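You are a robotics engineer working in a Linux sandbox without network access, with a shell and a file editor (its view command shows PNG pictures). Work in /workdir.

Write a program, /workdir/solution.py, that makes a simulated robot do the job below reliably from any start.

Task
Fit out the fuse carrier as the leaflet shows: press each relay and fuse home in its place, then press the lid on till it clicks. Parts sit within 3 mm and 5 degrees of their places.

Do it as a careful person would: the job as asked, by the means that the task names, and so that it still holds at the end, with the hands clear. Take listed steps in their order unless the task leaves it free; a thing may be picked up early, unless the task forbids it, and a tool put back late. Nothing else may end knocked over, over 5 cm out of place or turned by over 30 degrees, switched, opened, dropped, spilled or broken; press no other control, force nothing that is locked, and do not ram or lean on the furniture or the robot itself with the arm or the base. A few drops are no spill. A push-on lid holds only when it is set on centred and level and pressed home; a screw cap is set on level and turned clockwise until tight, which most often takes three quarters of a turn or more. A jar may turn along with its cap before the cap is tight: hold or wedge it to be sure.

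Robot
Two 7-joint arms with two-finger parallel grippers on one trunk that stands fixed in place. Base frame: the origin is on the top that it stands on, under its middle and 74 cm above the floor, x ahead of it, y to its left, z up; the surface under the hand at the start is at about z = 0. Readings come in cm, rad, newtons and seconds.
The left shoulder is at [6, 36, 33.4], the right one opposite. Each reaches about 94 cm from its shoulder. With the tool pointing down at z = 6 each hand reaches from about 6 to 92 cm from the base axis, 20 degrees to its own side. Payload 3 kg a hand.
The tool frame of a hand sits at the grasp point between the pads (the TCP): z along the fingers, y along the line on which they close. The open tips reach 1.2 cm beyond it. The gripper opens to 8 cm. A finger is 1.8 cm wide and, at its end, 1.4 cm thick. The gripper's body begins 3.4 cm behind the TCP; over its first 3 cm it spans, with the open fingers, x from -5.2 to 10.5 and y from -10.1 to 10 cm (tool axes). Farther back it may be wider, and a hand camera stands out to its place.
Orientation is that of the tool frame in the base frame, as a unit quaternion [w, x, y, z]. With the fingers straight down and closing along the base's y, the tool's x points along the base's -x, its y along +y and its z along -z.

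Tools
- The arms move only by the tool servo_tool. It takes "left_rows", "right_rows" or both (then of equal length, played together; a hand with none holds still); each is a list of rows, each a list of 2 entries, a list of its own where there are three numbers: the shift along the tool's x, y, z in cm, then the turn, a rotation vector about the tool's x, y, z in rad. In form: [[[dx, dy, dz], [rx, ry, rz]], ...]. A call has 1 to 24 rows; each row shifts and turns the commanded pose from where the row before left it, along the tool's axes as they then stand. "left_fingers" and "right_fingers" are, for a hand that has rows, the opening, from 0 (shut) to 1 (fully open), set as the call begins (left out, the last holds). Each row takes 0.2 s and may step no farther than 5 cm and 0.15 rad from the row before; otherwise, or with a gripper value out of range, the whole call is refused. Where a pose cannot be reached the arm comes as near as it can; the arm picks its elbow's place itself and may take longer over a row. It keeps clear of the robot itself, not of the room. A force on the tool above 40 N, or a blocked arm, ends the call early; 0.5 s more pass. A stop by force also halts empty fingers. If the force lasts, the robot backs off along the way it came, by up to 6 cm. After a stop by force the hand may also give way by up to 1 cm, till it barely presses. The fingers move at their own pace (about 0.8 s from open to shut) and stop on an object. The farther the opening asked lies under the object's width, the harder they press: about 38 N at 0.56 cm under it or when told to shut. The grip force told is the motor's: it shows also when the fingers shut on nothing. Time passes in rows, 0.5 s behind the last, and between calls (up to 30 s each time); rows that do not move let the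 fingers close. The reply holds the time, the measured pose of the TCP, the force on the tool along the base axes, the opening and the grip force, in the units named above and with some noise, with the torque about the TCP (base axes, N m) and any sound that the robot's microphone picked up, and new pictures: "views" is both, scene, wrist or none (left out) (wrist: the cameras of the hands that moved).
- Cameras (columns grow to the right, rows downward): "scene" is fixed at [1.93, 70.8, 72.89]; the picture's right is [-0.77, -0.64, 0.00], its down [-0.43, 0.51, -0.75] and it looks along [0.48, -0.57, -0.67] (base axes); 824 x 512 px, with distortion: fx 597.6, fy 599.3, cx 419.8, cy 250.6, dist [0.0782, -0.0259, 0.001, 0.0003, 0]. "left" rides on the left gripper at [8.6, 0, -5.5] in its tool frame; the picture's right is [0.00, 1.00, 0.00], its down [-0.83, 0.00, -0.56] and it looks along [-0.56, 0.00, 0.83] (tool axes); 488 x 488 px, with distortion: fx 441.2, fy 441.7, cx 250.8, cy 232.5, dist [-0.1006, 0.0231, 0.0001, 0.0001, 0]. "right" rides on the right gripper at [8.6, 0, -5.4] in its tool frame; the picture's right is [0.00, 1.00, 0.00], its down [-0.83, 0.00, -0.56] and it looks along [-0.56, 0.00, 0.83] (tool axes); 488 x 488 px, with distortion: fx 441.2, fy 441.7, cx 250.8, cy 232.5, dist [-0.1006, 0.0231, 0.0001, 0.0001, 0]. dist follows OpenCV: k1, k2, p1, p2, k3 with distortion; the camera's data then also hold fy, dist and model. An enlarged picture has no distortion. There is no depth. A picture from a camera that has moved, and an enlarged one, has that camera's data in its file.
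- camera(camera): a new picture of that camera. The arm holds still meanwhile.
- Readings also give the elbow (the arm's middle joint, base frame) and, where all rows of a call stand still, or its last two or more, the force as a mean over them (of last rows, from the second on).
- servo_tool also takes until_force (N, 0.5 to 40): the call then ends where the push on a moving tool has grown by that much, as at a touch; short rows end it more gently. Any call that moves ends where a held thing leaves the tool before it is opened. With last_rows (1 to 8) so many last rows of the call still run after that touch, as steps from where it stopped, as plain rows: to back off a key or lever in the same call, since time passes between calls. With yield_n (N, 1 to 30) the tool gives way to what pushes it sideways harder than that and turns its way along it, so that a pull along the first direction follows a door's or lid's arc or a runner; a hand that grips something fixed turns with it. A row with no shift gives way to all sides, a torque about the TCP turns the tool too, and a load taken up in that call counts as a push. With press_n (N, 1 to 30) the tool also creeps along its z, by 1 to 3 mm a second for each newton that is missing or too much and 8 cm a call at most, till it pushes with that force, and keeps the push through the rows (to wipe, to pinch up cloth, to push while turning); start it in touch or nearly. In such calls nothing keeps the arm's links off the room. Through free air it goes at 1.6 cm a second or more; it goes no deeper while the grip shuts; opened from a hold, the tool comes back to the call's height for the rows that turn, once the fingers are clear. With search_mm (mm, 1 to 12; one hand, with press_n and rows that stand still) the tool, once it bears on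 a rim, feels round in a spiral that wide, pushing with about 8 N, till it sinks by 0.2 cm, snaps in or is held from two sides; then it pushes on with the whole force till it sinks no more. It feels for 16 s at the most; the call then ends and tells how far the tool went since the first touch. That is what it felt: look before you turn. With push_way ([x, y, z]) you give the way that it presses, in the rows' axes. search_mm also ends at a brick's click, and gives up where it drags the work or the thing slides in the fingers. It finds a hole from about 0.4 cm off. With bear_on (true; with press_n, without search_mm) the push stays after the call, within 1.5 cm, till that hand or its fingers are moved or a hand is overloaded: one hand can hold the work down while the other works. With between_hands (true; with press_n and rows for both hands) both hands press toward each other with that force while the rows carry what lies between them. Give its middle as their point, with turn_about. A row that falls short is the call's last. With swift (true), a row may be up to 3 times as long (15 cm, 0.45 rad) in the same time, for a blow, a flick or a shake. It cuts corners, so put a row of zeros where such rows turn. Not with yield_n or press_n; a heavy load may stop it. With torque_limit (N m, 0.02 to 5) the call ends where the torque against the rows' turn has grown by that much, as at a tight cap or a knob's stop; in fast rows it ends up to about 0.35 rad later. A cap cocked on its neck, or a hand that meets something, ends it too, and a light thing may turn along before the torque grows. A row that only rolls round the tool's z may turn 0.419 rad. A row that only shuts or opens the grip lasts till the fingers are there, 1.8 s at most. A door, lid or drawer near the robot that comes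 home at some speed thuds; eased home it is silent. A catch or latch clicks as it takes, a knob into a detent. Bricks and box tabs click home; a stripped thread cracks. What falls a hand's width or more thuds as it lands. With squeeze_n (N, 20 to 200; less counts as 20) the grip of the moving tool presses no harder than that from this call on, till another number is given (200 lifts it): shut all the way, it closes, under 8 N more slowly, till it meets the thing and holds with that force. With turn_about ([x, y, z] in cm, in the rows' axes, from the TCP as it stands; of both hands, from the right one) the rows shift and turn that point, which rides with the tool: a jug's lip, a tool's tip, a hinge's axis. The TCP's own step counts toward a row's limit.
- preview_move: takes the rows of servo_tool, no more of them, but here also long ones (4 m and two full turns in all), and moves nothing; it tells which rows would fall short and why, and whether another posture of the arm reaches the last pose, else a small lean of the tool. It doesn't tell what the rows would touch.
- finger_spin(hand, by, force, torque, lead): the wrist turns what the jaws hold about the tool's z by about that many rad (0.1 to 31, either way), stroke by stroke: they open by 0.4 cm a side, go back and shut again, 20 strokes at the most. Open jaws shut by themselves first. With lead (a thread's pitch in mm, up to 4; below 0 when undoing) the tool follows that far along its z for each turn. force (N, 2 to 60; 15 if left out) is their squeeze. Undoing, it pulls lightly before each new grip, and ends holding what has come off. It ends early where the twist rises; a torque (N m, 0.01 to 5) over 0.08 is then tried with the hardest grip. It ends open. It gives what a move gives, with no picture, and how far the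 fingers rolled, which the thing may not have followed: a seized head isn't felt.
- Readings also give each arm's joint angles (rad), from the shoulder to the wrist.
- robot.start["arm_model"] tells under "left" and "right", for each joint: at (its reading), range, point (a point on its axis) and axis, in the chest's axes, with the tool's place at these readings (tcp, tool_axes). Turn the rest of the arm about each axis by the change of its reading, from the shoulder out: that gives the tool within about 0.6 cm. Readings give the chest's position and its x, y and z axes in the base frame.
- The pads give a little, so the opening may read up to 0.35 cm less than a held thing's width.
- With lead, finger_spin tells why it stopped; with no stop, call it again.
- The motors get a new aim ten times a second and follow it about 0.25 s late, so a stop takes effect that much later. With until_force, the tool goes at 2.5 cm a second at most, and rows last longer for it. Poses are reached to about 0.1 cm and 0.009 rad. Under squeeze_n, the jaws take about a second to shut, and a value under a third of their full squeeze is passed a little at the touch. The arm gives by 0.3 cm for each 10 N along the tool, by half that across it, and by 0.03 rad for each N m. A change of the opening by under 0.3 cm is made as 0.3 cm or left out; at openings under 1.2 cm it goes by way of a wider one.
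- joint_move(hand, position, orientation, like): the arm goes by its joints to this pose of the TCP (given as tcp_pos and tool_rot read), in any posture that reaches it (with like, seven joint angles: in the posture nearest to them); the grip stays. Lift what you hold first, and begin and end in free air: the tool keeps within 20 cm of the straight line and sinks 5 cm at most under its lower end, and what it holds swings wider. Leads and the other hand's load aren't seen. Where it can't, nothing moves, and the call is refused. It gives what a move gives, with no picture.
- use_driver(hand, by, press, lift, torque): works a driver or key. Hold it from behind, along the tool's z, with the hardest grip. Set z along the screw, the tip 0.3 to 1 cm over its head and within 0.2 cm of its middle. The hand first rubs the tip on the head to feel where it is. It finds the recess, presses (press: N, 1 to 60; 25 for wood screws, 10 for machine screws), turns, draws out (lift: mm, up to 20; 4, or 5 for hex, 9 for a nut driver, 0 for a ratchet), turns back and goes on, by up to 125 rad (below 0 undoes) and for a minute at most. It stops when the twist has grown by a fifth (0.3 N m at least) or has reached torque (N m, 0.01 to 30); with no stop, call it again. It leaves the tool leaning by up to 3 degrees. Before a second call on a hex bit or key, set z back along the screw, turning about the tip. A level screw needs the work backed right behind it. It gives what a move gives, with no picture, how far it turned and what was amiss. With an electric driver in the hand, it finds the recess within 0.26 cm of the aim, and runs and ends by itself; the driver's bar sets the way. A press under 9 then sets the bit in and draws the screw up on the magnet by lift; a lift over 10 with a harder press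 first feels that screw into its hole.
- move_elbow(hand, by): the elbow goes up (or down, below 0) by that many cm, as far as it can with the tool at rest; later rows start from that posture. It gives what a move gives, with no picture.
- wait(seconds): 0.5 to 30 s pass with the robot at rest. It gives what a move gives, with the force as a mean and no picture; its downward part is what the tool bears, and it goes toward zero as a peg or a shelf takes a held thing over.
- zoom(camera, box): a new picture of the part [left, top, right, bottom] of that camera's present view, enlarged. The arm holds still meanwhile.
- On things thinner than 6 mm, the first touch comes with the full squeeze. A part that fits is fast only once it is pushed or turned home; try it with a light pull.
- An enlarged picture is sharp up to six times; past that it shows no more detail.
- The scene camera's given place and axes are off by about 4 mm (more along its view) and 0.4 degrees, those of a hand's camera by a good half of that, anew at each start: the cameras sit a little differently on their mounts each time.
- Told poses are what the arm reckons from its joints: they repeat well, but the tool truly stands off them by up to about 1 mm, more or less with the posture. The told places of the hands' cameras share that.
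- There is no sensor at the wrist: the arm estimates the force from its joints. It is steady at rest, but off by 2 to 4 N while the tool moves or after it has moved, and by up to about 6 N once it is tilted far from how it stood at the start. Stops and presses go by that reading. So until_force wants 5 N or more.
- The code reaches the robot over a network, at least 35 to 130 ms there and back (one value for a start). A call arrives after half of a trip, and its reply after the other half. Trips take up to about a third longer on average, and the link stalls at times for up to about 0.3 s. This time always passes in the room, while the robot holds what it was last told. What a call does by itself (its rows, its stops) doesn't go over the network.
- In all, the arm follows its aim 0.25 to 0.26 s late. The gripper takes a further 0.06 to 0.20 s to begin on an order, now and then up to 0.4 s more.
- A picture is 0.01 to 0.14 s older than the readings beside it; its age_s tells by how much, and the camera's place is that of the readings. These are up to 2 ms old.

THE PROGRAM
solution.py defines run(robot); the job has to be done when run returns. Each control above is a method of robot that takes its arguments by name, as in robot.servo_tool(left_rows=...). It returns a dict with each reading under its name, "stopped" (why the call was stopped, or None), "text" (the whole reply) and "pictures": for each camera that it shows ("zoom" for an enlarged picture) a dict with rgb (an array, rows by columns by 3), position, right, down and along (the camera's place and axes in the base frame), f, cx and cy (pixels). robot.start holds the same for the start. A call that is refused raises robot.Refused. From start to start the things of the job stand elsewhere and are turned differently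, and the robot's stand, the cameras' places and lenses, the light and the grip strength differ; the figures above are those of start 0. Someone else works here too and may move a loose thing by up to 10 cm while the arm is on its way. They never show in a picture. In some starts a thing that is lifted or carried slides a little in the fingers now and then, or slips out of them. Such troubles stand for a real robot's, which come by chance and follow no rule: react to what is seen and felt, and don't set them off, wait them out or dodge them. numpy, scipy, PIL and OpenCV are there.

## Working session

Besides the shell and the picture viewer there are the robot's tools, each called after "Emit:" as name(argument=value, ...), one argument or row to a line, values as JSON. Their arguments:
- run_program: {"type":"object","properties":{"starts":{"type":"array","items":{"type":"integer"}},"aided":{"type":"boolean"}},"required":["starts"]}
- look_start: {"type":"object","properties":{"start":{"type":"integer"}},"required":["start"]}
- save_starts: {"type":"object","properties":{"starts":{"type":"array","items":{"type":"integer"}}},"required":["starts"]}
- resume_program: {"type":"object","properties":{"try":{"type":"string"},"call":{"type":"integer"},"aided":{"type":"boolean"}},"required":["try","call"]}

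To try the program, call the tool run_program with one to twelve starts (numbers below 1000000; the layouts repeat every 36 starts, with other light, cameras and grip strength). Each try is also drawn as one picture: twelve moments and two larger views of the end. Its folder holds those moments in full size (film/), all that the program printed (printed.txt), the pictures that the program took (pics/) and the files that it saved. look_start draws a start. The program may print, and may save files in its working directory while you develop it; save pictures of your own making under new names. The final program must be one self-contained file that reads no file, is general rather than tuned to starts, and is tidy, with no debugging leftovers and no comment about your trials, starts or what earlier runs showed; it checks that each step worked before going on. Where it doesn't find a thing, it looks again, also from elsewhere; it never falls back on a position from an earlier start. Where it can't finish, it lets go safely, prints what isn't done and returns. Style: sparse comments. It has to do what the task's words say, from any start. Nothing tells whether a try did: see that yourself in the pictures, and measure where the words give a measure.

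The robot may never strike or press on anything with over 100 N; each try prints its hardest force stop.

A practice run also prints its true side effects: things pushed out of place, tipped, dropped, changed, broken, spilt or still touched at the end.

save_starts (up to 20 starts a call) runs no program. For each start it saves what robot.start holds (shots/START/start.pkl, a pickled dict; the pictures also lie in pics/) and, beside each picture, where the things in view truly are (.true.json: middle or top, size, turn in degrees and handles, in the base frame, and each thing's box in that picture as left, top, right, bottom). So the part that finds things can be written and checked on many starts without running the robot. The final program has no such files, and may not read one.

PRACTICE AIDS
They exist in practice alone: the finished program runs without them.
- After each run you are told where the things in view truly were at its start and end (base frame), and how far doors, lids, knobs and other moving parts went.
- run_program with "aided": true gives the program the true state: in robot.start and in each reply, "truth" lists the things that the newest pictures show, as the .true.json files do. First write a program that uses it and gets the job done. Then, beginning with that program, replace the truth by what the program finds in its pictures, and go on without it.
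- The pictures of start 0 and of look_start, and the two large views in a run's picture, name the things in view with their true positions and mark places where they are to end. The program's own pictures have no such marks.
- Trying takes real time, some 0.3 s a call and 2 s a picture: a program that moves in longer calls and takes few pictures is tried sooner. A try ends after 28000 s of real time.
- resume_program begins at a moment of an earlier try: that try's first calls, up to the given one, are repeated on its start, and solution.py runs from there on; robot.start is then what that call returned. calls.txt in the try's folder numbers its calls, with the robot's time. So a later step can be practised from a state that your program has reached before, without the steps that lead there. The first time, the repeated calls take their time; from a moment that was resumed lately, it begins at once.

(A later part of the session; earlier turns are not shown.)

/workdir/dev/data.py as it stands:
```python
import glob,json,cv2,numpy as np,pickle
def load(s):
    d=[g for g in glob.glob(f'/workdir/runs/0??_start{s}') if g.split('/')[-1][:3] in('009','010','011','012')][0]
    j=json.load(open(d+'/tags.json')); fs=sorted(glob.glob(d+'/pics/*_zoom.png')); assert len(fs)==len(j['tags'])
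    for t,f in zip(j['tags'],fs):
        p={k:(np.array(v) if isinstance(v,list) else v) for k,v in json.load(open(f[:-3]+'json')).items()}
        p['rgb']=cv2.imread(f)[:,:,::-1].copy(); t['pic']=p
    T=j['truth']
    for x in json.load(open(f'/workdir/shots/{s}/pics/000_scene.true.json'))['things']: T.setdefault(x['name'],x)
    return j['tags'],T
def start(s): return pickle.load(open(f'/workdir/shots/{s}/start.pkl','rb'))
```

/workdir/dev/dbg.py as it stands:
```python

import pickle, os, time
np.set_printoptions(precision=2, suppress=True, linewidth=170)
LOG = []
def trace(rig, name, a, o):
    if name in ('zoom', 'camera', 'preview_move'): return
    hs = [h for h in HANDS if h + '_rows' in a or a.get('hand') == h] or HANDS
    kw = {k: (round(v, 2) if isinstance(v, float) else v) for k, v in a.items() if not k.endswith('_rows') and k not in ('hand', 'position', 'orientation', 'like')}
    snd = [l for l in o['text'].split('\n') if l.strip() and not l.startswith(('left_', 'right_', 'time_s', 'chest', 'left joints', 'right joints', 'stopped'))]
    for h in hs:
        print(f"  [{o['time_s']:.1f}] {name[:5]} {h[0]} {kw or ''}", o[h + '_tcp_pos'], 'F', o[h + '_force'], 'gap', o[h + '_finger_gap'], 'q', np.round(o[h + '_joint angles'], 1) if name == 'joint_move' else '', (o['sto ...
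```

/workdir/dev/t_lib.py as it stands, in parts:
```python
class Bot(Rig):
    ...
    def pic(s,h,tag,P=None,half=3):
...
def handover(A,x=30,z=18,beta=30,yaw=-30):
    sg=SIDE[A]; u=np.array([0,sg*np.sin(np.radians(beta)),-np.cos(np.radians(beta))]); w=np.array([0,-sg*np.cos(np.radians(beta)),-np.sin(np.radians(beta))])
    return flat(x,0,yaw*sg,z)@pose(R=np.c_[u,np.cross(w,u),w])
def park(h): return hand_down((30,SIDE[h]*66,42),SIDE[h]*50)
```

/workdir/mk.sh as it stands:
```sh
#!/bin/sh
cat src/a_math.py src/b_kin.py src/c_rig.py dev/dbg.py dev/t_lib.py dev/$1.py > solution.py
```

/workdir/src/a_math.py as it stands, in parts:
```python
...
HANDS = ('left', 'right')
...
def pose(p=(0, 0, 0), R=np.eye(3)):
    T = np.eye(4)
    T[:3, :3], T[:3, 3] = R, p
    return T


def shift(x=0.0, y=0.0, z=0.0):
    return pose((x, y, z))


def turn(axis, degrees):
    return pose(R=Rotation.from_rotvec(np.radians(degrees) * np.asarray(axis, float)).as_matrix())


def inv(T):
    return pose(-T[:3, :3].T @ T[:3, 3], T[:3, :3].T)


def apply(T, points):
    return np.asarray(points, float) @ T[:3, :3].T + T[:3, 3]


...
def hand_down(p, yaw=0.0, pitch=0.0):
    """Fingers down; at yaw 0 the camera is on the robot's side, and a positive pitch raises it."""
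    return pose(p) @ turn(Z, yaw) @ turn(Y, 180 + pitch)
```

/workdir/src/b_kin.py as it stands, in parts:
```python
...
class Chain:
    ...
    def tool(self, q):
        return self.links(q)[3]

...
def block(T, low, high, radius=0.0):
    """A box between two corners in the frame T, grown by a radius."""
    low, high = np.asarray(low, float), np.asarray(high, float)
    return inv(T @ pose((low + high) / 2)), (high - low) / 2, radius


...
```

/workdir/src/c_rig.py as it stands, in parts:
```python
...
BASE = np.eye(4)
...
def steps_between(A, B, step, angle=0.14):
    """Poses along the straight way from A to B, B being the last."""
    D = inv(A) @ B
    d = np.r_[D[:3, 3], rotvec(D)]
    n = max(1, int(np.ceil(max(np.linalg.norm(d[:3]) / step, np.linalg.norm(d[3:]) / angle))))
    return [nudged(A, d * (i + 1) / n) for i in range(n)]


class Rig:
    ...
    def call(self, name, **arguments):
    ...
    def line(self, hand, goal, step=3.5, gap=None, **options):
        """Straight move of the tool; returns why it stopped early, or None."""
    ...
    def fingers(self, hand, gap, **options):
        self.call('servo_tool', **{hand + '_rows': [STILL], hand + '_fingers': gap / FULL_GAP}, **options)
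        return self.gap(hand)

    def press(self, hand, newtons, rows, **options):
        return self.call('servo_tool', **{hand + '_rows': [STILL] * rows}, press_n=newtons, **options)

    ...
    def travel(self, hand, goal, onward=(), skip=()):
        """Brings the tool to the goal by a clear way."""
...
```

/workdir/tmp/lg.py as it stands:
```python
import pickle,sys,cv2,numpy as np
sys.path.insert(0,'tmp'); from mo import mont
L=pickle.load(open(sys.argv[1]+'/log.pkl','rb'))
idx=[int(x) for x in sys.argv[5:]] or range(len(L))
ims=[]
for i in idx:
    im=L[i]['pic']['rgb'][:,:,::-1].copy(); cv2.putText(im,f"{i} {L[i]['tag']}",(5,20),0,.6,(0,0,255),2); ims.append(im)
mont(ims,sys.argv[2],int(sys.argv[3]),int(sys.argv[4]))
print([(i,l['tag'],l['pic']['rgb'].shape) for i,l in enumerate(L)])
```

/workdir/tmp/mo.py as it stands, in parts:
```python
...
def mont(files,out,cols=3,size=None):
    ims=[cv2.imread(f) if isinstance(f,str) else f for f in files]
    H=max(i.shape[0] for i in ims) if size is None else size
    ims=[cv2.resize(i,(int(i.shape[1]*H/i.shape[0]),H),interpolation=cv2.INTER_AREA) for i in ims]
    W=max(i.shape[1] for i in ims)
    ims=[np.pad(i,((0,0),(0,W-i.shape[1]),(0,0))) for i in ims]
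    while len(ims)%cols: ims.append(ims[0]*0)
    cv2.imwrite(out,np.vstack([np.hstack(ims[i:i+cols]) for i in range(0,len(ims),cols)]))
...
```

```bash
cd /workdir && grep -E "OFFSET|press_n" runs/016_start0/printed.txt | sed 's/stops so far.*//; s/gap 2.74 q//; s/servo r//' | cut -c1-250
```

```text
OFFSET (0, 0, 0, 0)
  [53.3]  {'press_n': 10} [32.47, -1.56, 6.99] F [-2.1, -4.0, 8.3]    
OFFSET (0.15, 0, 0, 0)
  [58.2]  {'press_n': 10} [32.75, -1.5, 7.57] F [0.1, -1.2, 9.6]    
  [61.9]  {'press_n': 10, 'search_mm': 5} [32.44, -1.6, 7.01] F [1.1, 0.6, 0.0]   stopped in row 3 (right hand): it sank and bears again, or is held from two sides; the com the right tool went since the first touch: [-0.32, -0.09, -0.56]
OFFSET (-0.15, 0, 0, 0)
  [66.5]  {'press_n': 10} [32.45, -1.58, 6.97] F [-0.3, -5.0, 8.8]    
OFFSET (0, 0.15, 0, 0)
  [71.2]  {'press_n': 10} [32.46, -1.57, 7.04] F [-0.4, -6.9, 9.4]    
OFFSET (0, -0.15, 0, 0)
  [75.8]  {'press_n': 10} [32.45, -1.61, 7.03] F [-3.4, 4.2, 9.3]    
OFFSET (0.25, 0, 0, 0)
  [80.7]  {'press_n': 10} [32.8, -1.46, 7.56] F [-0.5, -2.1, 11.1]    
  [84.5]  {'press_n': 10, 'search_mm': 5} [32.47, -1.55, 7.01] F [1.2, 0.7, -0.7]   stopped in row 3 (right hand): it sank and bears again, or is held from two sides; the com the right tool went since the first touch: [-0.33, -0.11, -0.55]
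OFFSET (-0.25, 0, 0, 0)
  [89.2]  {'press_n': 10} [32.39, -1.57, 7.01] F [2.7, -1.6, 8.8]    
OFFSET (0, 0.25, 0, 0)
  [93.9]  {'press_n': 10} [32.44, -1.32, 7.57] F [-1.7, -3.2, 9.6]    
  [97.7]  {'press_n': 10, 'search_mm': 5} [32.42, -1.61, 6.99] F [1.5, -0.8, 0.8]   stopped in row 3 (right hand): it sank and bears again, or is held from two sides; the com the right tool went since the first touch: [-0.05, -0.3, -0.55]
OFFSET (0, -0.25, 0, 0)
  [102.4]  {'press_n': 10} [32.43, -1.62, 7.03] F [-3.0, 1.7, 8.9]    
OFFSET (0.2, 0.2, 0, 0)
  [107.0]  {'press_n': 10} [32.67, -1.4, 7.56] F [-2.7, -3.4, 10.1]    
  [111.8]  {'press_n': 10, 'search_mm': 5} [32.38, -1.55, 7.0] F [1.3, 0.9, -0.5]   stopped in row 3 (right hand): it sank and bears again, or is held from two sides; the com the right tool went since the first touch: [-0.3, -0.16, -0.55]
OFFSET (0.35, 0, 0, 0)
  [116.5]  {'press_n': 10} [32.93, -1.56, 7.56] F [-0.4, -0.7, 9.5]    
  [123.8]  {'press_n': 10, 'search_mm': 5} [32.44, -1.63, 7.0] F [0.4, 1.5, 1.2]   stopped in row 3 (right hand): it sank and bears again, or is held from two sides; the com the right tool went since the first touch: [-0.5, -0.07, -0.55]
OFFSET (0, 0.35, 0, 0)
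  [127.4]  {'press_n': 10} [32.5, -1.22, 7.57] F [1.2, 0.8, 0.4]   stopped in row 3 (right hand): the force on the tool passed its limit at 40 N (the reading 
  [133.4]  {'press_n': 10, 'search_mm': 5} [32.4, -1.58, 7.01] F [2.4, 1.1, 0.3]   stopped in row 3 (right hand): it sank and bears again, or is held from two sides; the com the right tool went since the first touch: [-0.12, -0.4, -0.55]|
OFFSET (0, 0, 5, 0)
  [137.3]  {'press_n': 10} [32.42, -1.61, 7.2] F [0.5, -0.9, -1.4]   stopped in row 4 (right hand): the force on the tool passed its limit at 40 N (the reading 
OFFSET (0, 0, 10, 0)
  [142.1]  {'press_n': 10} [32.61, -1.49, 7.58] F [-0.1, -2.1, 9.0]    
  [145.1]  {'press_n': 10, 'search_mm': 5} [32.41, -1.64, 7.43] F [0.8, -1.1, 2.4]   stopped in row 3 (right hand): the force on the tool passed its limit at 58 N (the reading the right tool went since the first touch: [-0.19, -0.16, -0.13]|
OFFSET (0, 0, 0, 4)
  [150.0]  {'press_n': 10} [32.24, -1.57, 6.97] F [-4.7, -2.7, 8.7]    
OFFSET (0, 0, 0, -4)
  [154.7]  {'press_n': 10} [32.67, -1.57, 7.0] F [-2.0, -4.2, 10.1]    
OFFSET (0, 0, 0, 8)
  [159.6]  {'press_n': 10} [32.02, -1.6, 7.0] F [-6.5, -5.0, 8.5]    
```

```bash
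cd /workdir
cat > dev/t3.py <<'E'
def run(robot):
    b=Bot(robot); b.watch='red'
    b.things['floor']=[block(BASE,(-50,-100,0),(100,100,4))]
    for h in HANDS: b.line(h,shift(z=40-b.tool(h)[2,3])@b.tool(h))
    b.travel('right',park('right'))
    zp=-np.array([np.cos(np.radians(3)),np.sin(np.radians(3)),0]); yp=np.cross(zp,Z)
    P=pose(np.array([15.4,-21.6,.45])-.5*zp,np.c_[Z,yp,zp])
    G=hand_down(apply(P,[0,0,.5])*[1,1,0]+[0,0,1.5],183,-10)
    b.travel('left',G@shift(z=-7),steps_between(G@shift(z=-7),G,2),skip=['floor']); b.pic('left','hover',P[:3,3])
    b.line('left',G,gap=4.2,step=2); b.pic('left','at',P[:3,3]); b.fingers('left',0)
    PA=inv(b.tool('left'))@P
    b.pic('left','gripped',P[:3,3])
    b.line('left',shift(z=8)@G); b.pic('left','lifted',(b.tool('left')@PA)[:3,3])
    F=handover('left',x=27); TA=F@turn(Y,-10)
    b.travel('left',TA); P=b.tool('left')@PA
    TB=P@shift(z=2.3)@turn(Y,180)@turn(Z,90)
    if TB[0,0]>0: TB=TB@turn(Z,180)
    b.fingers('right',2.4); b.travel('right',TB@shift(z=-7))
    b.pic('right','pre'); b.pic('right','pre',apply(P,[0,0,1]))
    b.line('right',TB,step=1.5); b.pic('right','in',apply(P,[0,0,1]));b.pic('left','in',apply(P,[0,0,1]))
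    b.fingers('right',0); b.call('wait',seconds=.5)
    b.pic('left','both',apply(P,[0,0,1]))
    b.fingers('left',4.5); b.pic('left','released',apply(P,[0,0,1])); b.pic('right','released',apply(P,[0,0,1]))
    b.line('left',TA@shift(z=-7),step=2); b.pic('left','back',apply(P,[0,0,1]))
    PB=inv(b.tool('right'))@P
    b.travel('left',park('left'))
    S=shift(27.2,7.6,4.4)
    b.travel('right',shift(z=6)@S@inv(PB)); b.pic('right','above')
    G=shift(z=1.6)@S@inv(PB)
    b.line('right',G); print(G[:3,3])
    for i in range(3): b.call('wait',seconds=.5)
    b.line('right',G)
    for i in range(2): b.call('wait',seconds=.5)
    b.pic('right','above'); b.pic('right','above',S[:3,3]+[0,0,2])
    b.press('right',10,8)
    b.pic('right','touch',S[:3,3]+[0,0,1])
    for n in(15,20,25):
        o=b.press('right',n,6)
    b.pic('right','pressed',S[:3,3]+[0,0,1])
    b.fingers('right',1.6); b.line('right',shift(z=5)@b.tool('right')); b.pic('right','after',S[:3,3]+[0,0,1])
    b.watch='lid'; del b.things['lid']
    G=hand_down((39.6,-28.3,6.1),106); b.fingers('right',3)
    b.travel('right',shift(z=8)@G); b.pic('right','lid'); b.line('right',G); b.pic('right','lid'); b.fingers('right',0); b.line('right',shift(z=12)@G); b.pic('right','lid')
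    G=hand_down((30,3,9.2),90)
    b.line('right',shift(z=9)@G); b.line('right',shift(z=2)@G); b.pic('right','lid')
    for n in(8,12,16,20,25,30):
        o=b.press('right',n,6); b.pic('right','lid')
    b.fingers('right',3); b.line('right',shift(z=9)@G);b.pic('right','lid')
E
./mk.sh t3
```

```text
(no output)
```

Emit:
run_program(
  starts=[0],
  aided=true,
)

```text
start 0: the program ran to its end; ended at 88 s after 78 calls; force stops 0; side effects: none; picture: runs/017_start0/film.png
truly, at the start (base frame, cm): green fan relay middle [34.0, 41.1, 1.4], turned -33.0 degrees; yellow fuel relay middle [38.8, -5.7, 1.5], turned 0.0 degrees; grey horn relay middle [36.6, 31.5, 1.4], turned 9.0 degrees; blue maxi fuse middle [35.3, 14.1, 0.8], turned 153.0 degrees; orange maxi fuse middle [40.4, 9.5, 0.4], turned 52.0 degrees; fuse carrier lid middle [39.6, -28.3, 3.1], turned 106.0 degrees; leaflet middle [55.0, 13.4, 13.3], turned -90.0 degrees
truly, at the end (base frame, cm): green fan relay middle [34.0, 41.1, 1.4], turned -33.0 degrees; yellow fuel relay middle [38.8, -5.7, 1.5], turned 0.0 degrees; grey horn relay middle [36.6, 31.5, 1.4], turned 9.0 degrees; blue maxi fuse middle [35.3, 14.1, 0.8], turned 153.0 degrees; orange maxi fuse middle [40.4, 9.5, 0.4], turned 52.0 degrees; fuse carrier lid middle [30.0, 3.0, 6.2], turned 90.0 degrees; leaflet middle [55.0, 13.4, 13.3], turned -90.0 degrees
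[27.2, 7.66, 8.35] F [0.7, -0.5, -0.8] gap 0.0 q   
  [50.8] servo r {'press_n': 10} [27.18, 7.67, 5.6] F [1.6, -0.4, 2.4] gap 0.0 q   
  [52.8] servo r {'press_n': 15} [27.18, 7.67, 5.6] F [-0.3, -5.5, 17.7] gap 0.0 q   
  [54.6] servo r {'press_n': 20} [27.18, 7.67, 5.6] F [-0.2, -5.5, 17.6] gap 0.0 q   
  [56.4] servo r {'press_n': 25} [27.18, 7.67, 5.6] F [-0.7, -8.4, 26.5] gap 0.0 q   
  [58.1] servo r {'right_fingers': 0.2} [27.18, 7.66, 5.6] F [0.3, 0.6, -1.3] gap 1.58 q   
  [59.1] servo r  [27.21, 7.6, 9.67] F [0.5, 0.4, -1.4] gap 1.58 q   
  [60.3] servo r {'right_fingers': 0.38} [27.19, 7.63, 9.71] F [0.4, 0.3, -1.4] gap 3.0 q   
  [62.7] joint r  [47.63, -39.33, 22.15] F [-0.2, 0.2, 0.0] gap 3.0 q [-0.3 -0.3  0.2  2.9 -0.3  0.  -2.3]  
  [64.4] joint r  [39.6, -28.27, 14.12] F [1.8, 0.2, -1.4] gap 3.0 q [ 0.1 -0.2  0.1  2.9  0.   0.4 -1.6]  
    lid fuse carrier lid [39.6, -28.3, 3.1] 106.0 0
  [65.7] servo r  [39.67, -28.28, 6.06] F [-0.3, 1.2, -0.9] gap 3.0 q   
    lid fuse carrier lid [39.6, -28.3, 3.1] 106.0 0
  [67.1] servo r {'right_fingers': 0.0} [39.65, -28.28, 6.06] F [0.2, 0.5, -0.8] gap 1.16 q   
  [68.5] servo r  [39.51, -28.28, 18.13] F [2.1, 0.5, -1.5] gap 1.16 q   
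    lid fuse carrier lid [39.5, -28.4, 15.1] 106.0 1
  [71.4] servo r  [29.96, 2.97, 18.34] F [1.0, -1.2, -2.5] gap 1.16 q   
  [72.6] servo r  [30.03, 3.0, 11.2] F [0.4, 0.7, -1.8] gap 1.16 q   
    lid fuse carrier lid [30.0, 2.8, 8.0] 90.0 1
  [74.5] servo r {'press_n': 8} [30.09, 3.08, 9.47] F [-0.8, 3.1, 4.7] gap 1.16 q   
    lid fuse carrier lid [30.0, 3.0, 6.3] 90.0 0
  [76.5] servo r {'press_n': 12} [30.11, 3.12, 9.46] F [-2.2, 1.1, 12.8] gap 1.16 q   
    lid fuse carrier lid [30.1, 3.0, 6.3] 90.0 0
  [78.5] servo r {'press_n': 16} [30.06, 3.13, 9.37] F [-3.7, 0.1, 15.8] gap 1.16 q   heard: snap
    lid fuse carrier lid [30.0, 3.0, 6.2] 90.0 0
  [80.4] servo r {'press_n': 20} [30.06, 3.13, 9.37] F [-4.1, -0.6, 18.4] gap 1.16 q   
    lid fuse carrier lid [30.0, 3.0, 6.2] 90.0 0
  [82.4] servo r {'press_n': 25} [30.06, 3.13, 9.37] F [-5.2, -2.9, 24.5] gap 1.16 q   
    lid fuse carrier lid [30.0, 3.0, 6.2] 90.0 0
  [84.3] servo r {'press_n': 30} [30.06, 3.13, 9.37] F [-6.4, -4.7, 30.6] gap 1.16 q   
    lid fuse carrier lid [30.0, 3.0, 6.2] 90.0 0
  [86.5] servo r {'right_fingers': 0.38} [30.06, 3.13, 9.37] F [0.1, 1.0, -1.6] gap 3.04 q   
  [87.8] servo r  [29.99, 2.91, 17.1] F [1.0, -0.7, -2.0] gap 3.04 q   
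    lid fuse carrier lid [30.0, 3.0, 6.2] 90.0 0
```

```bash
cd /workdir && head -48 runs/017_start0/printed.txt | cut -c1-170; python tmp/lg.py runs/017_start0 tmp/a.png 7 280 $(seq 0 22) 28 >/dev/null
```

```text
  [1.0] servo l  [54.4, 43.27, 40.07] F [-0.9, -0.5, -1.4] gap 7.99 q   
  [2.2] servo r  [63.28, -4.45, 40.01] F [1.9, -1.0, -1.2] gap 7.99 q   
  [5.0] joint r  [52.18, -31.38, 50.74] F [1.2, 0.6, -0.6] gap 7.99 q [ 0.1 -0.4  0.   2.1  0.   1.3  0.2]  
  [6.7] joint r  [30.02, -66.01, 41.96] F [0.8, 0.4, -0.3] gap 7.99 q [-0.4 -0.6 -0.4  2.4 -0.2  1.3  0.2]  
  [8.4] joint l  [53.36, 8.64, 58.87] F [1.0, 0.3, -1.5] gap 7.99 q [ 0.2 -0.3  0.3  2.   0.   1.  -0.5]  
  [10.9] joint l  [16.6, -21.54, 8.37] F [1.2, -0.4, 2.0] gap 7.99 q [ 1.   0.5  0.4  2.1 -0.   0.6 -1.7]  
    hover red maxi fuse [15.4, -21.6, 0.4] -87.0 87
  [12.2] servo l {'left_fingers': 0.53} [15.73, -21.55, 3.56] F [1.1, 0.1, 1.4] gap 4.19 q   left hand out of reach, approached as far as the arm can: row 3 (row 3: the a
    at red maxi fuse [15.4, -21.6, 0.4] -87.0 87
  [13.6] servo l {'left_fingers': 0.0} [15.74, -21.54, 3.58] F [1.1, 0.0, 1.2] gap 0.0 q   
    gripped red maxi fuse [15.4, -21.6, 0.4] -87.0 87
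  [14.6] servo l  [15.76, -21.56, 3.68] F [0.5, 0.0, 0.0] gap 0.0 q   left hand out of reach, approached as far as the arm can: row 1 (row 1: the arm would meet the robot
    lifted red maxi fuse [15.4, -21.6, 0.4] -87.0 87
  [18.0] joint l  [27.05, 0.01, 17.97] F [0.1, -2.5, -0.7] gap 0.0 q [-0.5  0.1  1.2  2.7  1.5  1.1 -2.7]  
  [20.2] servo r {'right_fingers': 0.3} [29.97, -66.01, 41.98] F [0.6, 0.0, -0.3] gap 2.38 q   
  [22.9] joint r  [55.19, -39.02, 44.04] F [0.5, 1.5, 0.7] gap 2.38 q [-0.1 -0.5  0.   2.6 -1.2  0.5 -1.2]  
  [25.6] joint r  [23.35, -6.27, 24.3] F [1.9, -0.7, 0.6] gap 2.38 q [ 0.3 -0.4  0.4  2.7 -2.2 -0.4 -2.6]  
  [27.5] servo r  [25.21, -3.32, 18.26] F [1.9, -0.6, 1.3] gap 2.38 q   
  [29.0] servo r {'right_fingers': 0.0} [25.2, -3.31, 18.26] F [2.0, -0.5, 0.8] gap 0.0 q   
  [30.1] wait l {'seconds': 0.5} [27.03, -0.01, 17.97] F [0.4, -2.8, 0.0] gap 0.0 q   
  [30.1] wait r {'seconds': 0.5} [25.2, -3.31, 18.26] F [2.2, -0.3, 1.0] gap 0.0 q   
  [31.5] servo l {'left_fingers': 0.56} [27.03, -0.01, 17.96] F [0.2, -2.7, -0.2] gap 4.52 q   
  [33.1] servo l  [30.2, 5.74, 20.41] F [-0.5, -2.8, 0.7] gap 4.52 q   
  [37.6] joint l  [29.97, 66.04, 42.06] F [0.2, -0.8, -0.6] gap 4.52 q [-0.9 -0.6 -0.   2.4 -0.   1.3 -0. ]  
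  [40.8] joint r  [27.21, 7.59, 12.73] F [1.4, -0.8, -1.7] gap 0.0 q [-0.1  0.5  1.1  2.4 -0.7  0.7 -3.1]  
    above red maxi fuse [15.4, -21.6, 0.4] -87.0 87
  [42.0] servo r  [27.13, 7.57, 8.29] F [1.2, 0.1, -0.1] gap 0.0 q   
[27.19  7.59  8.31]
  [43.1] wait l {'seconds': 0.5} [29.97, 66.01, 42.03] F [0.5, -1.5, 0.0] gap 4.52 q   
  [43.1] wait r {'seconds': 0.5} [27.17, 7.53, 8.26] F [0.9, -0.2, -0.8] gap 0.0 q   
  [44.2] wait l {'seconds': 0.5} [29.97, 66.01, 42.03] F [0.8, -1.5, 0.0] gap 4.52 q   
  [44.2] wait r {'seconds': 0.5} [27.18, 7.53, 8.26] F [1.2, -0.2, -0.7] gap 0.0 q   
  [45.3] wait l {'seconds': 0.5} [29.97, 66.01, 42.03] F [0.6, -1.6, 0.2] gap 4.52 q   
  [45.3] wait r {'seconds': 0.5} [27.17, 7.53, 8.26] F [0.9, -0.3, -0.9] gap 0.0 q   
  [46.2] servo r  [27.18, 7.67, 8.35] F [0.8, -0.2, -0.8] gap 0.0 q   
  [47.3] wait l {'seconds': 0.5} [29.97, 66.0, 42.03] F [0.7, -1.8, 0.0] gap 4.52 q   
  [47.3] wait r {'seconds': 0.5} [27.2, 7.66, 8.35] F [0.8, -0.3, -0.8] gap 0.0 q   
  [48.4] wait l {'seconds': 0.5} [29.97, 66.0, 42.03] F [0.4, -1.6, 0.2] gap 4.52 q   
  [48.4] wait r {'seconds': 0.5} [27.2, 7.66, 8.35] F [0.7, -0.5, -0.8] gap 0.0 q   
  [50.8] servo r {'press_n': 10} [27.18, 7.67, 5.6] F [1.6, -0.4, 2.4] gap 0.0 q   
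  [52.8] servo r {'press_n': 15} [27.18, 7.67, 5.6] F [-0.3, -5.5, 17.7] gap 0.0 q   
  [54.6] servo r {'press_n': 20} [27.18, 7.67, 5.6] F [-0.2, -5.5, 17.6] gap 0.0 q   
  [56.4] servo r {'press_n': 25} [27.18, 7.67, 5.6] F [-0.7, -8.4, 26.5] gap 0.0 q   
  [58.1] servo r {'right_fingers': 0.2} [27.18, 7.66, 5.6] F [0.3, 0.6, -1.3] gap 1.58 q   
  [59.1] servo r  [27.21, 7.6, 9.67] F [0.5, 0.4, -1.4] gap 1.58 q   
  [60.3] servo r {'right_fingers': 0.38} [27.19, 7.63, 9.71] F [0.4, 0.3, -1.4] gap 3.0 q   
  [62.7] joint r  [47.63, -39.33, 22.15] F [-0.2, 0.2, 0.0] gap 3.0 q [-0.3 -0.3  0.2  2.9 -0.3  0.  -2.3]  
  [64.4] joint r  [39.6, -28.27, 14.12] F [1.8, 0.2, -1.4] gap 3.0 q [ 0.1 -0.2  0.1  2.9  0.   0.4 -1.6]  
```

View /workdir/tmp/a.png

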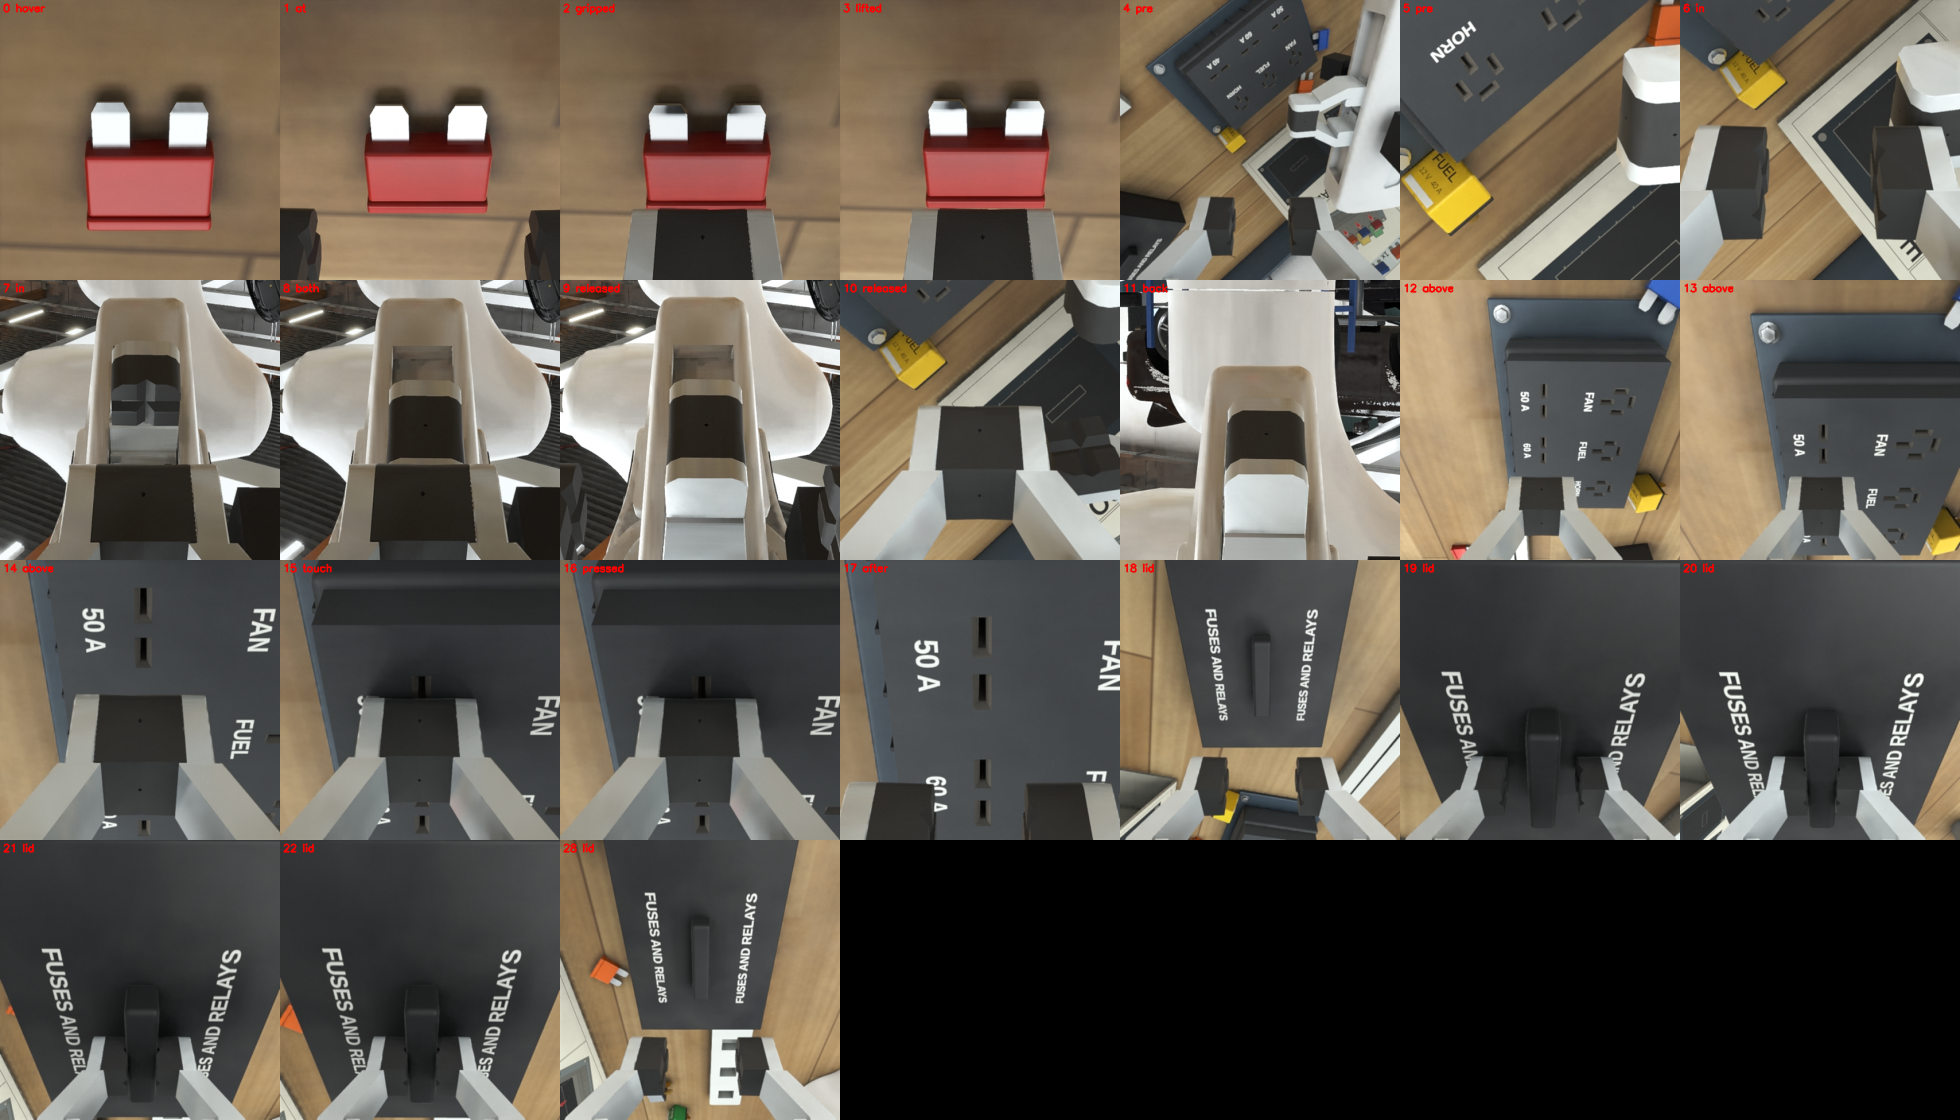

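```bash
cd /workdir
cat > tmp/zs.py <<'E'
import sys; sys.path[:0]=['dev','tmp']
from data import *; from mo import mont
ims=[]
for s in range(36):
    tags,T=load(s)
    z=[t for t in tags if sys.argv[1] in t['tag']]
    for t in z[:int(sys.argv[2])]:
        im=t['pic']['rgb'][:,:,::-1].copy(); cv2.putText(im,str(s),(5,50),0,2,(0,0,255),4); ims.append(im)
mont(ims,sys.argv[3],12,160)
E
python tmp/zs.py grey 2 tmp/a.png; python tmp/zs.py maxi 2 tmp/b.png
```

```text
(no output)
```

View /workdir/tmp/a.png

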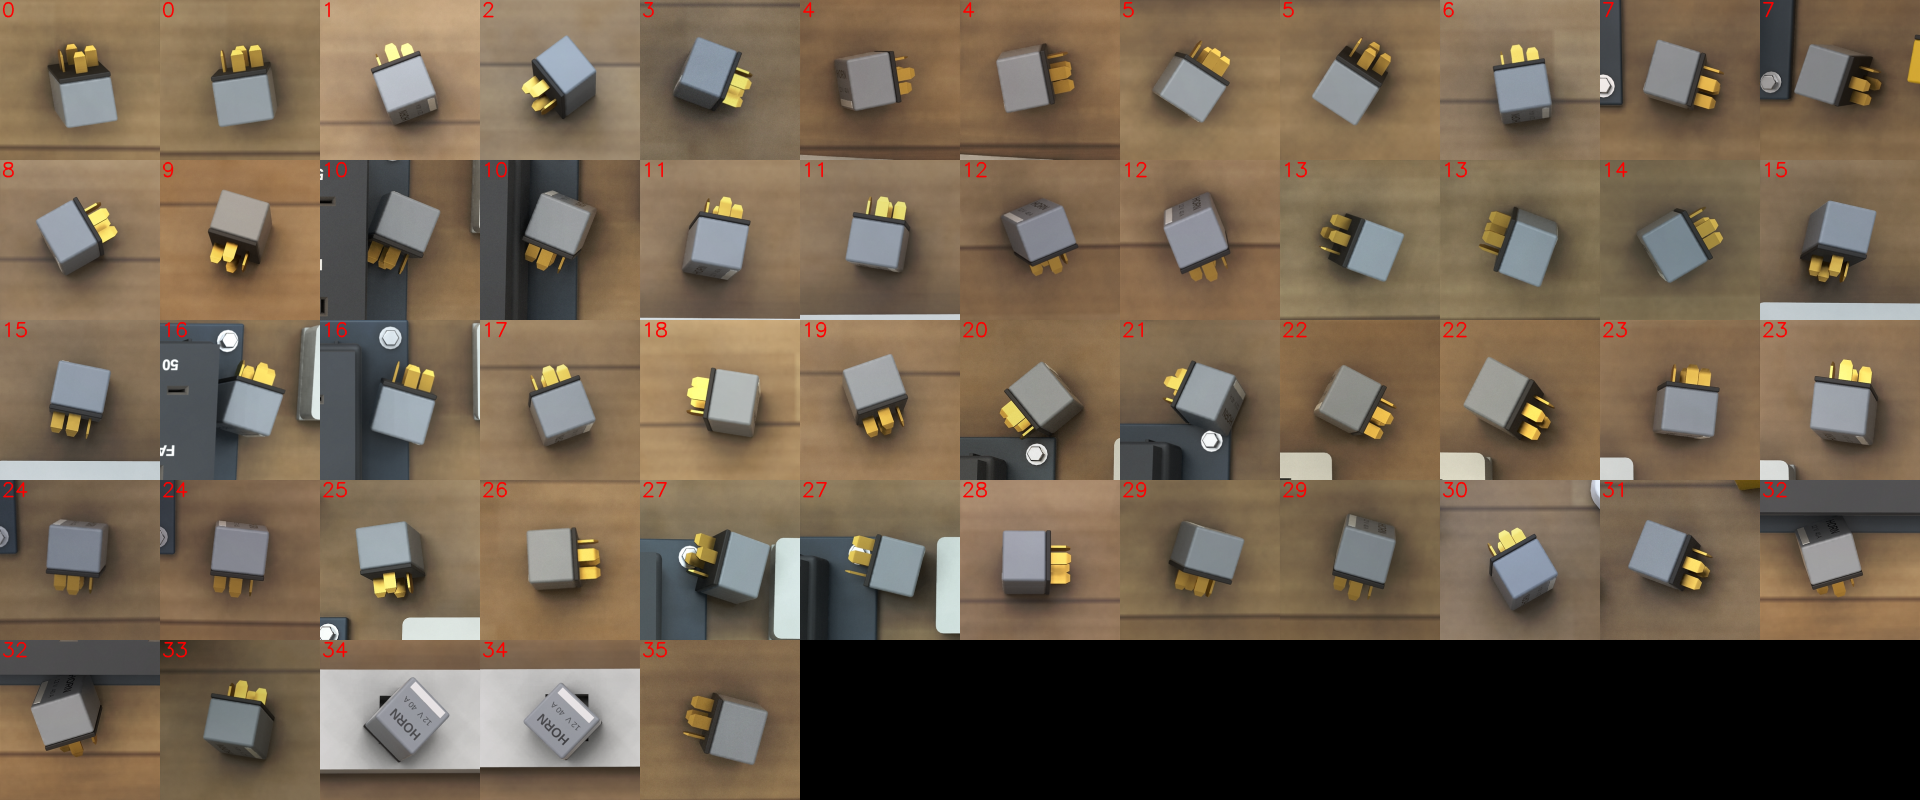

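View /workdir/tmp/b.png

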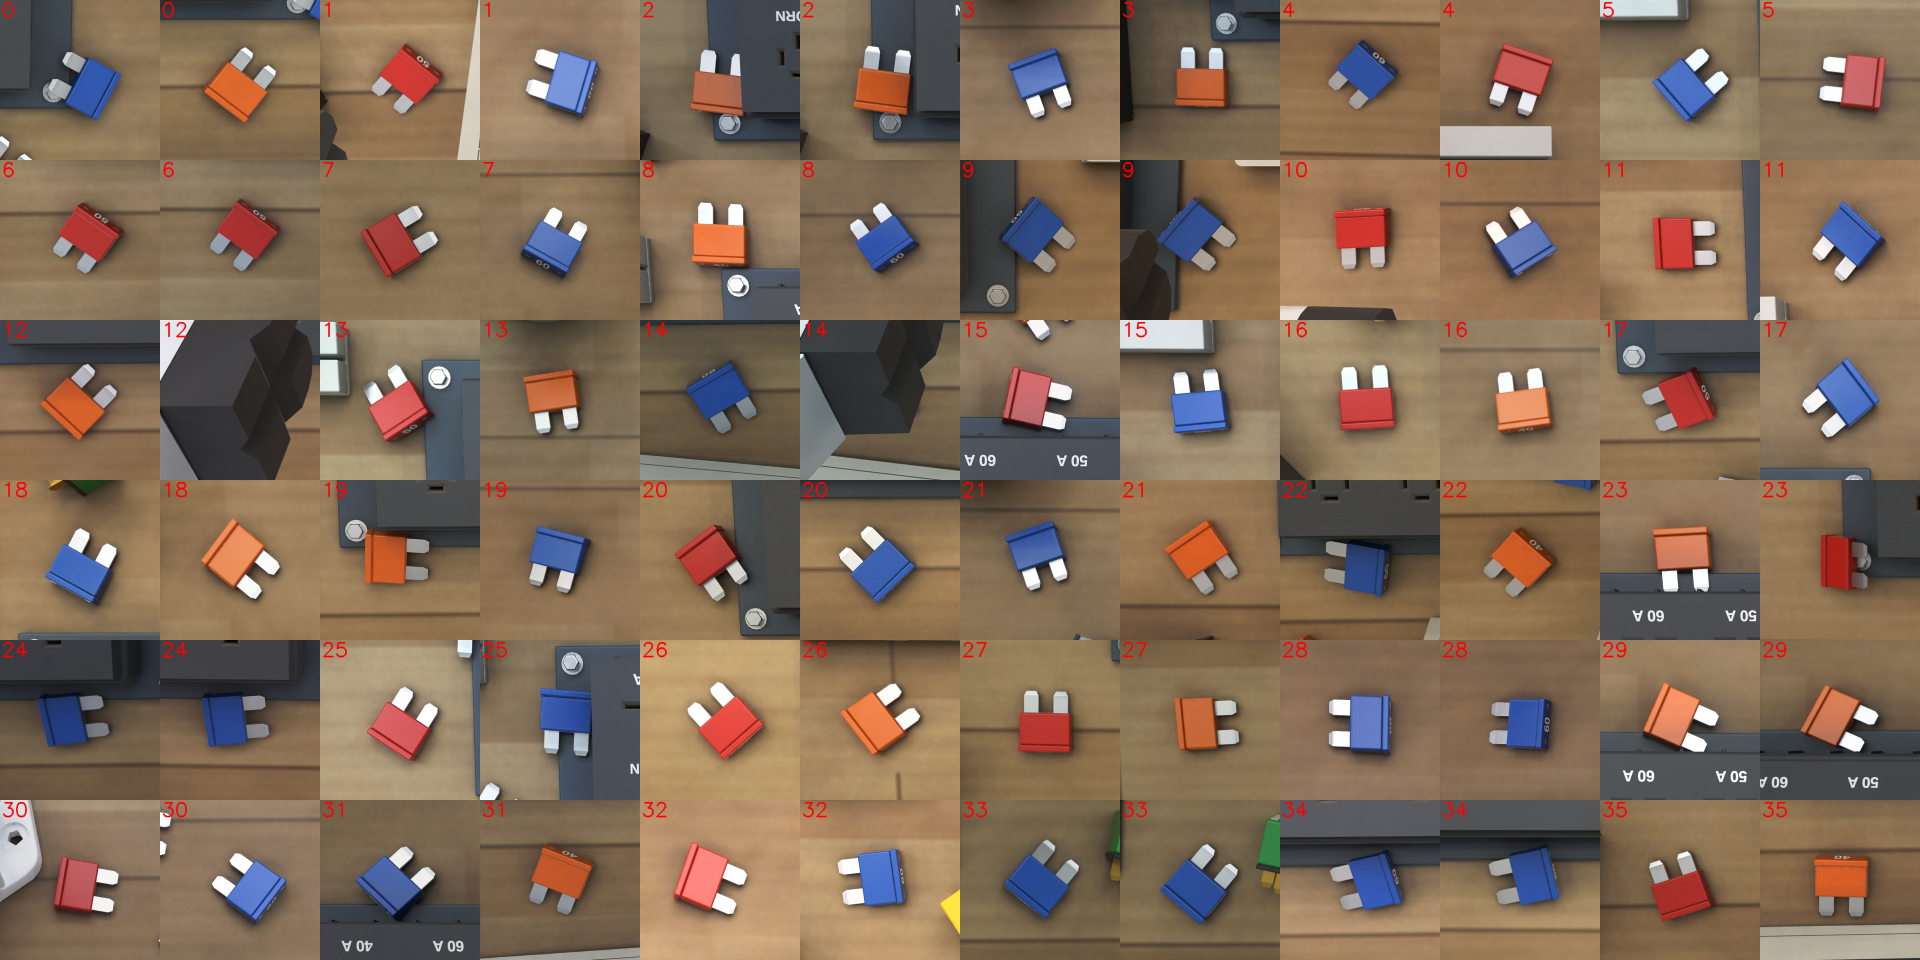

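```bash
cd /workdir && cat > tmp/cs.py <<'E'
import sys; sys.path[:0]=['dev','tmp']
from data import *
np.set_printoptions(precision=2,suppress=True,linewidth=170)
def proj(p,X):
    d=np.array(X,float)-p['position']; return np.array([p['f']*(d@p['right'])/(d@p['along'])+p['cx'],p['f']*(d@p['down'])/(d@p['along'])+p['cy']])
def wood(rgb):
    x=rgb.reshape(-1,3)[::7].astype(float)+1
    m=(x[:,0]>1.08*x[:,1])&(x[:,1]>1.12*x[:,2])&(x[:,0]<245)&(x[:,0]>50)
    return np.median(x[m]/x[m,1:2],0),np.median(x[m,1]),m.mean()
D={};W=[]
for s in range(36):
    tags,T=load(s)
    for h in('left','right'):
        w=np.array([wood(t['pic']['rgb'])[0] for t in tags if t['tag']=='full' and t['cam']==h]); W.append(np.r_[w.mean(0),w.std(0)])
        g=np.array([1.3,1,.68])/w.mean(0)
        for t in tags:
            if t['cam']!=h or t['tag']=='full': continue
            c=np.array(T[t['tag']]['centre'])+[0,0,1.3 if 'relay' in t['tag'] else .4]
            u=proj(t['pic'],c).astype(int); im=t['pic']['rgb'].astype(float)*g
            if u.min()<40 or u.max()>440: continue
            x=im[u[1]-40:u[1]+40,u[0]-40:u[0]+40].reshape(-1,3)
            ww=wood(im)
            D.setdefault(t['tag'],[]).append(np.r_[np.median(np.log((x+4)/(x[:,1:2]+4)),0)[[0,2]],np.log(np.median(x.max(1))/ww[1]/1.3)])
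            D.setdefault('wood',[]).append(np.r_[np.log(ww[0])[[0,2]],0])
print(np.percentile(W,[0,10,50,90,100],axis=0))
for k,v in D.items():
    v=np.array(v); v=v[np.isfinite(v).all(1)]; print(k,len(v)); print(np.percentile(v,[3,10,50,90,97],axis=0).T)
E
python tmp/cs.py 2>/dev/null
```

```text
[[1.14 1.   0.67 0.   0.   0.  ]
 [1.15 1.   0.7  0.   0.   0.  ]
 [1.21 1.   0.75 0.   0.   0.  ]
 [1.27 1.   0.79 0.01 0.   0.01]
 [1.31 1.   0.82 0.01 0.   0.01]]
yellow fuel relay 72
[[ 0.09  0.18  0.24  0.26  0.27]
 [-1.43 -1.37 -1.22 -0.97 -0.13]
 [-0.82  0.3   0.53  0.59  0.6 ]]
wood 432
[[ 0.24  0.25  0.26  0.28  0.28]
 [-0.42 -0.41 -0.38 -0.35 -0.35]
 [ 0.    0.    0.    0.    0.  ]]
blue maxi fuse 79
[[-0.49 -0.47 -0.33 -0.17  0.  ]
 [ 0.05  0.32  0.47  0.58  0.59]
 [-0.12 -0.06  0.09  0.17  0.19]]
orange maxi fuse 75
[[ 0.19  0.53  0.71  0.84  0.85]
 [-0.95 -0.88 -0.62 -0.4  -0.19]
 [-0.51  0.34  0.44  0.53  0.55]]
grey horn relay 65
[[ 0.02  0.02  0.03  0.04  0.08]
 [-0.1  -0.06 -0.05 -0.04 -0.04]
 [-0.01  0.05  0.1   0.22  0.24]]
green fan relay 70
[[-0.86 -0.83 -0.72 -0.58 -0.54]
 [-0.74 -0.73 -0.66 -0.55 -0.52]
 [-0.07 -0.02  0.02  0.11  0.15]]
red maxi fuse 71
[[ 0.25  0.73  1.09  1.32  1.38]
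 [-0.2  -0.2  -0.15 -0.11 -0.11]
 [-0.14  0.18  0.28  0.41  0.44]]
```

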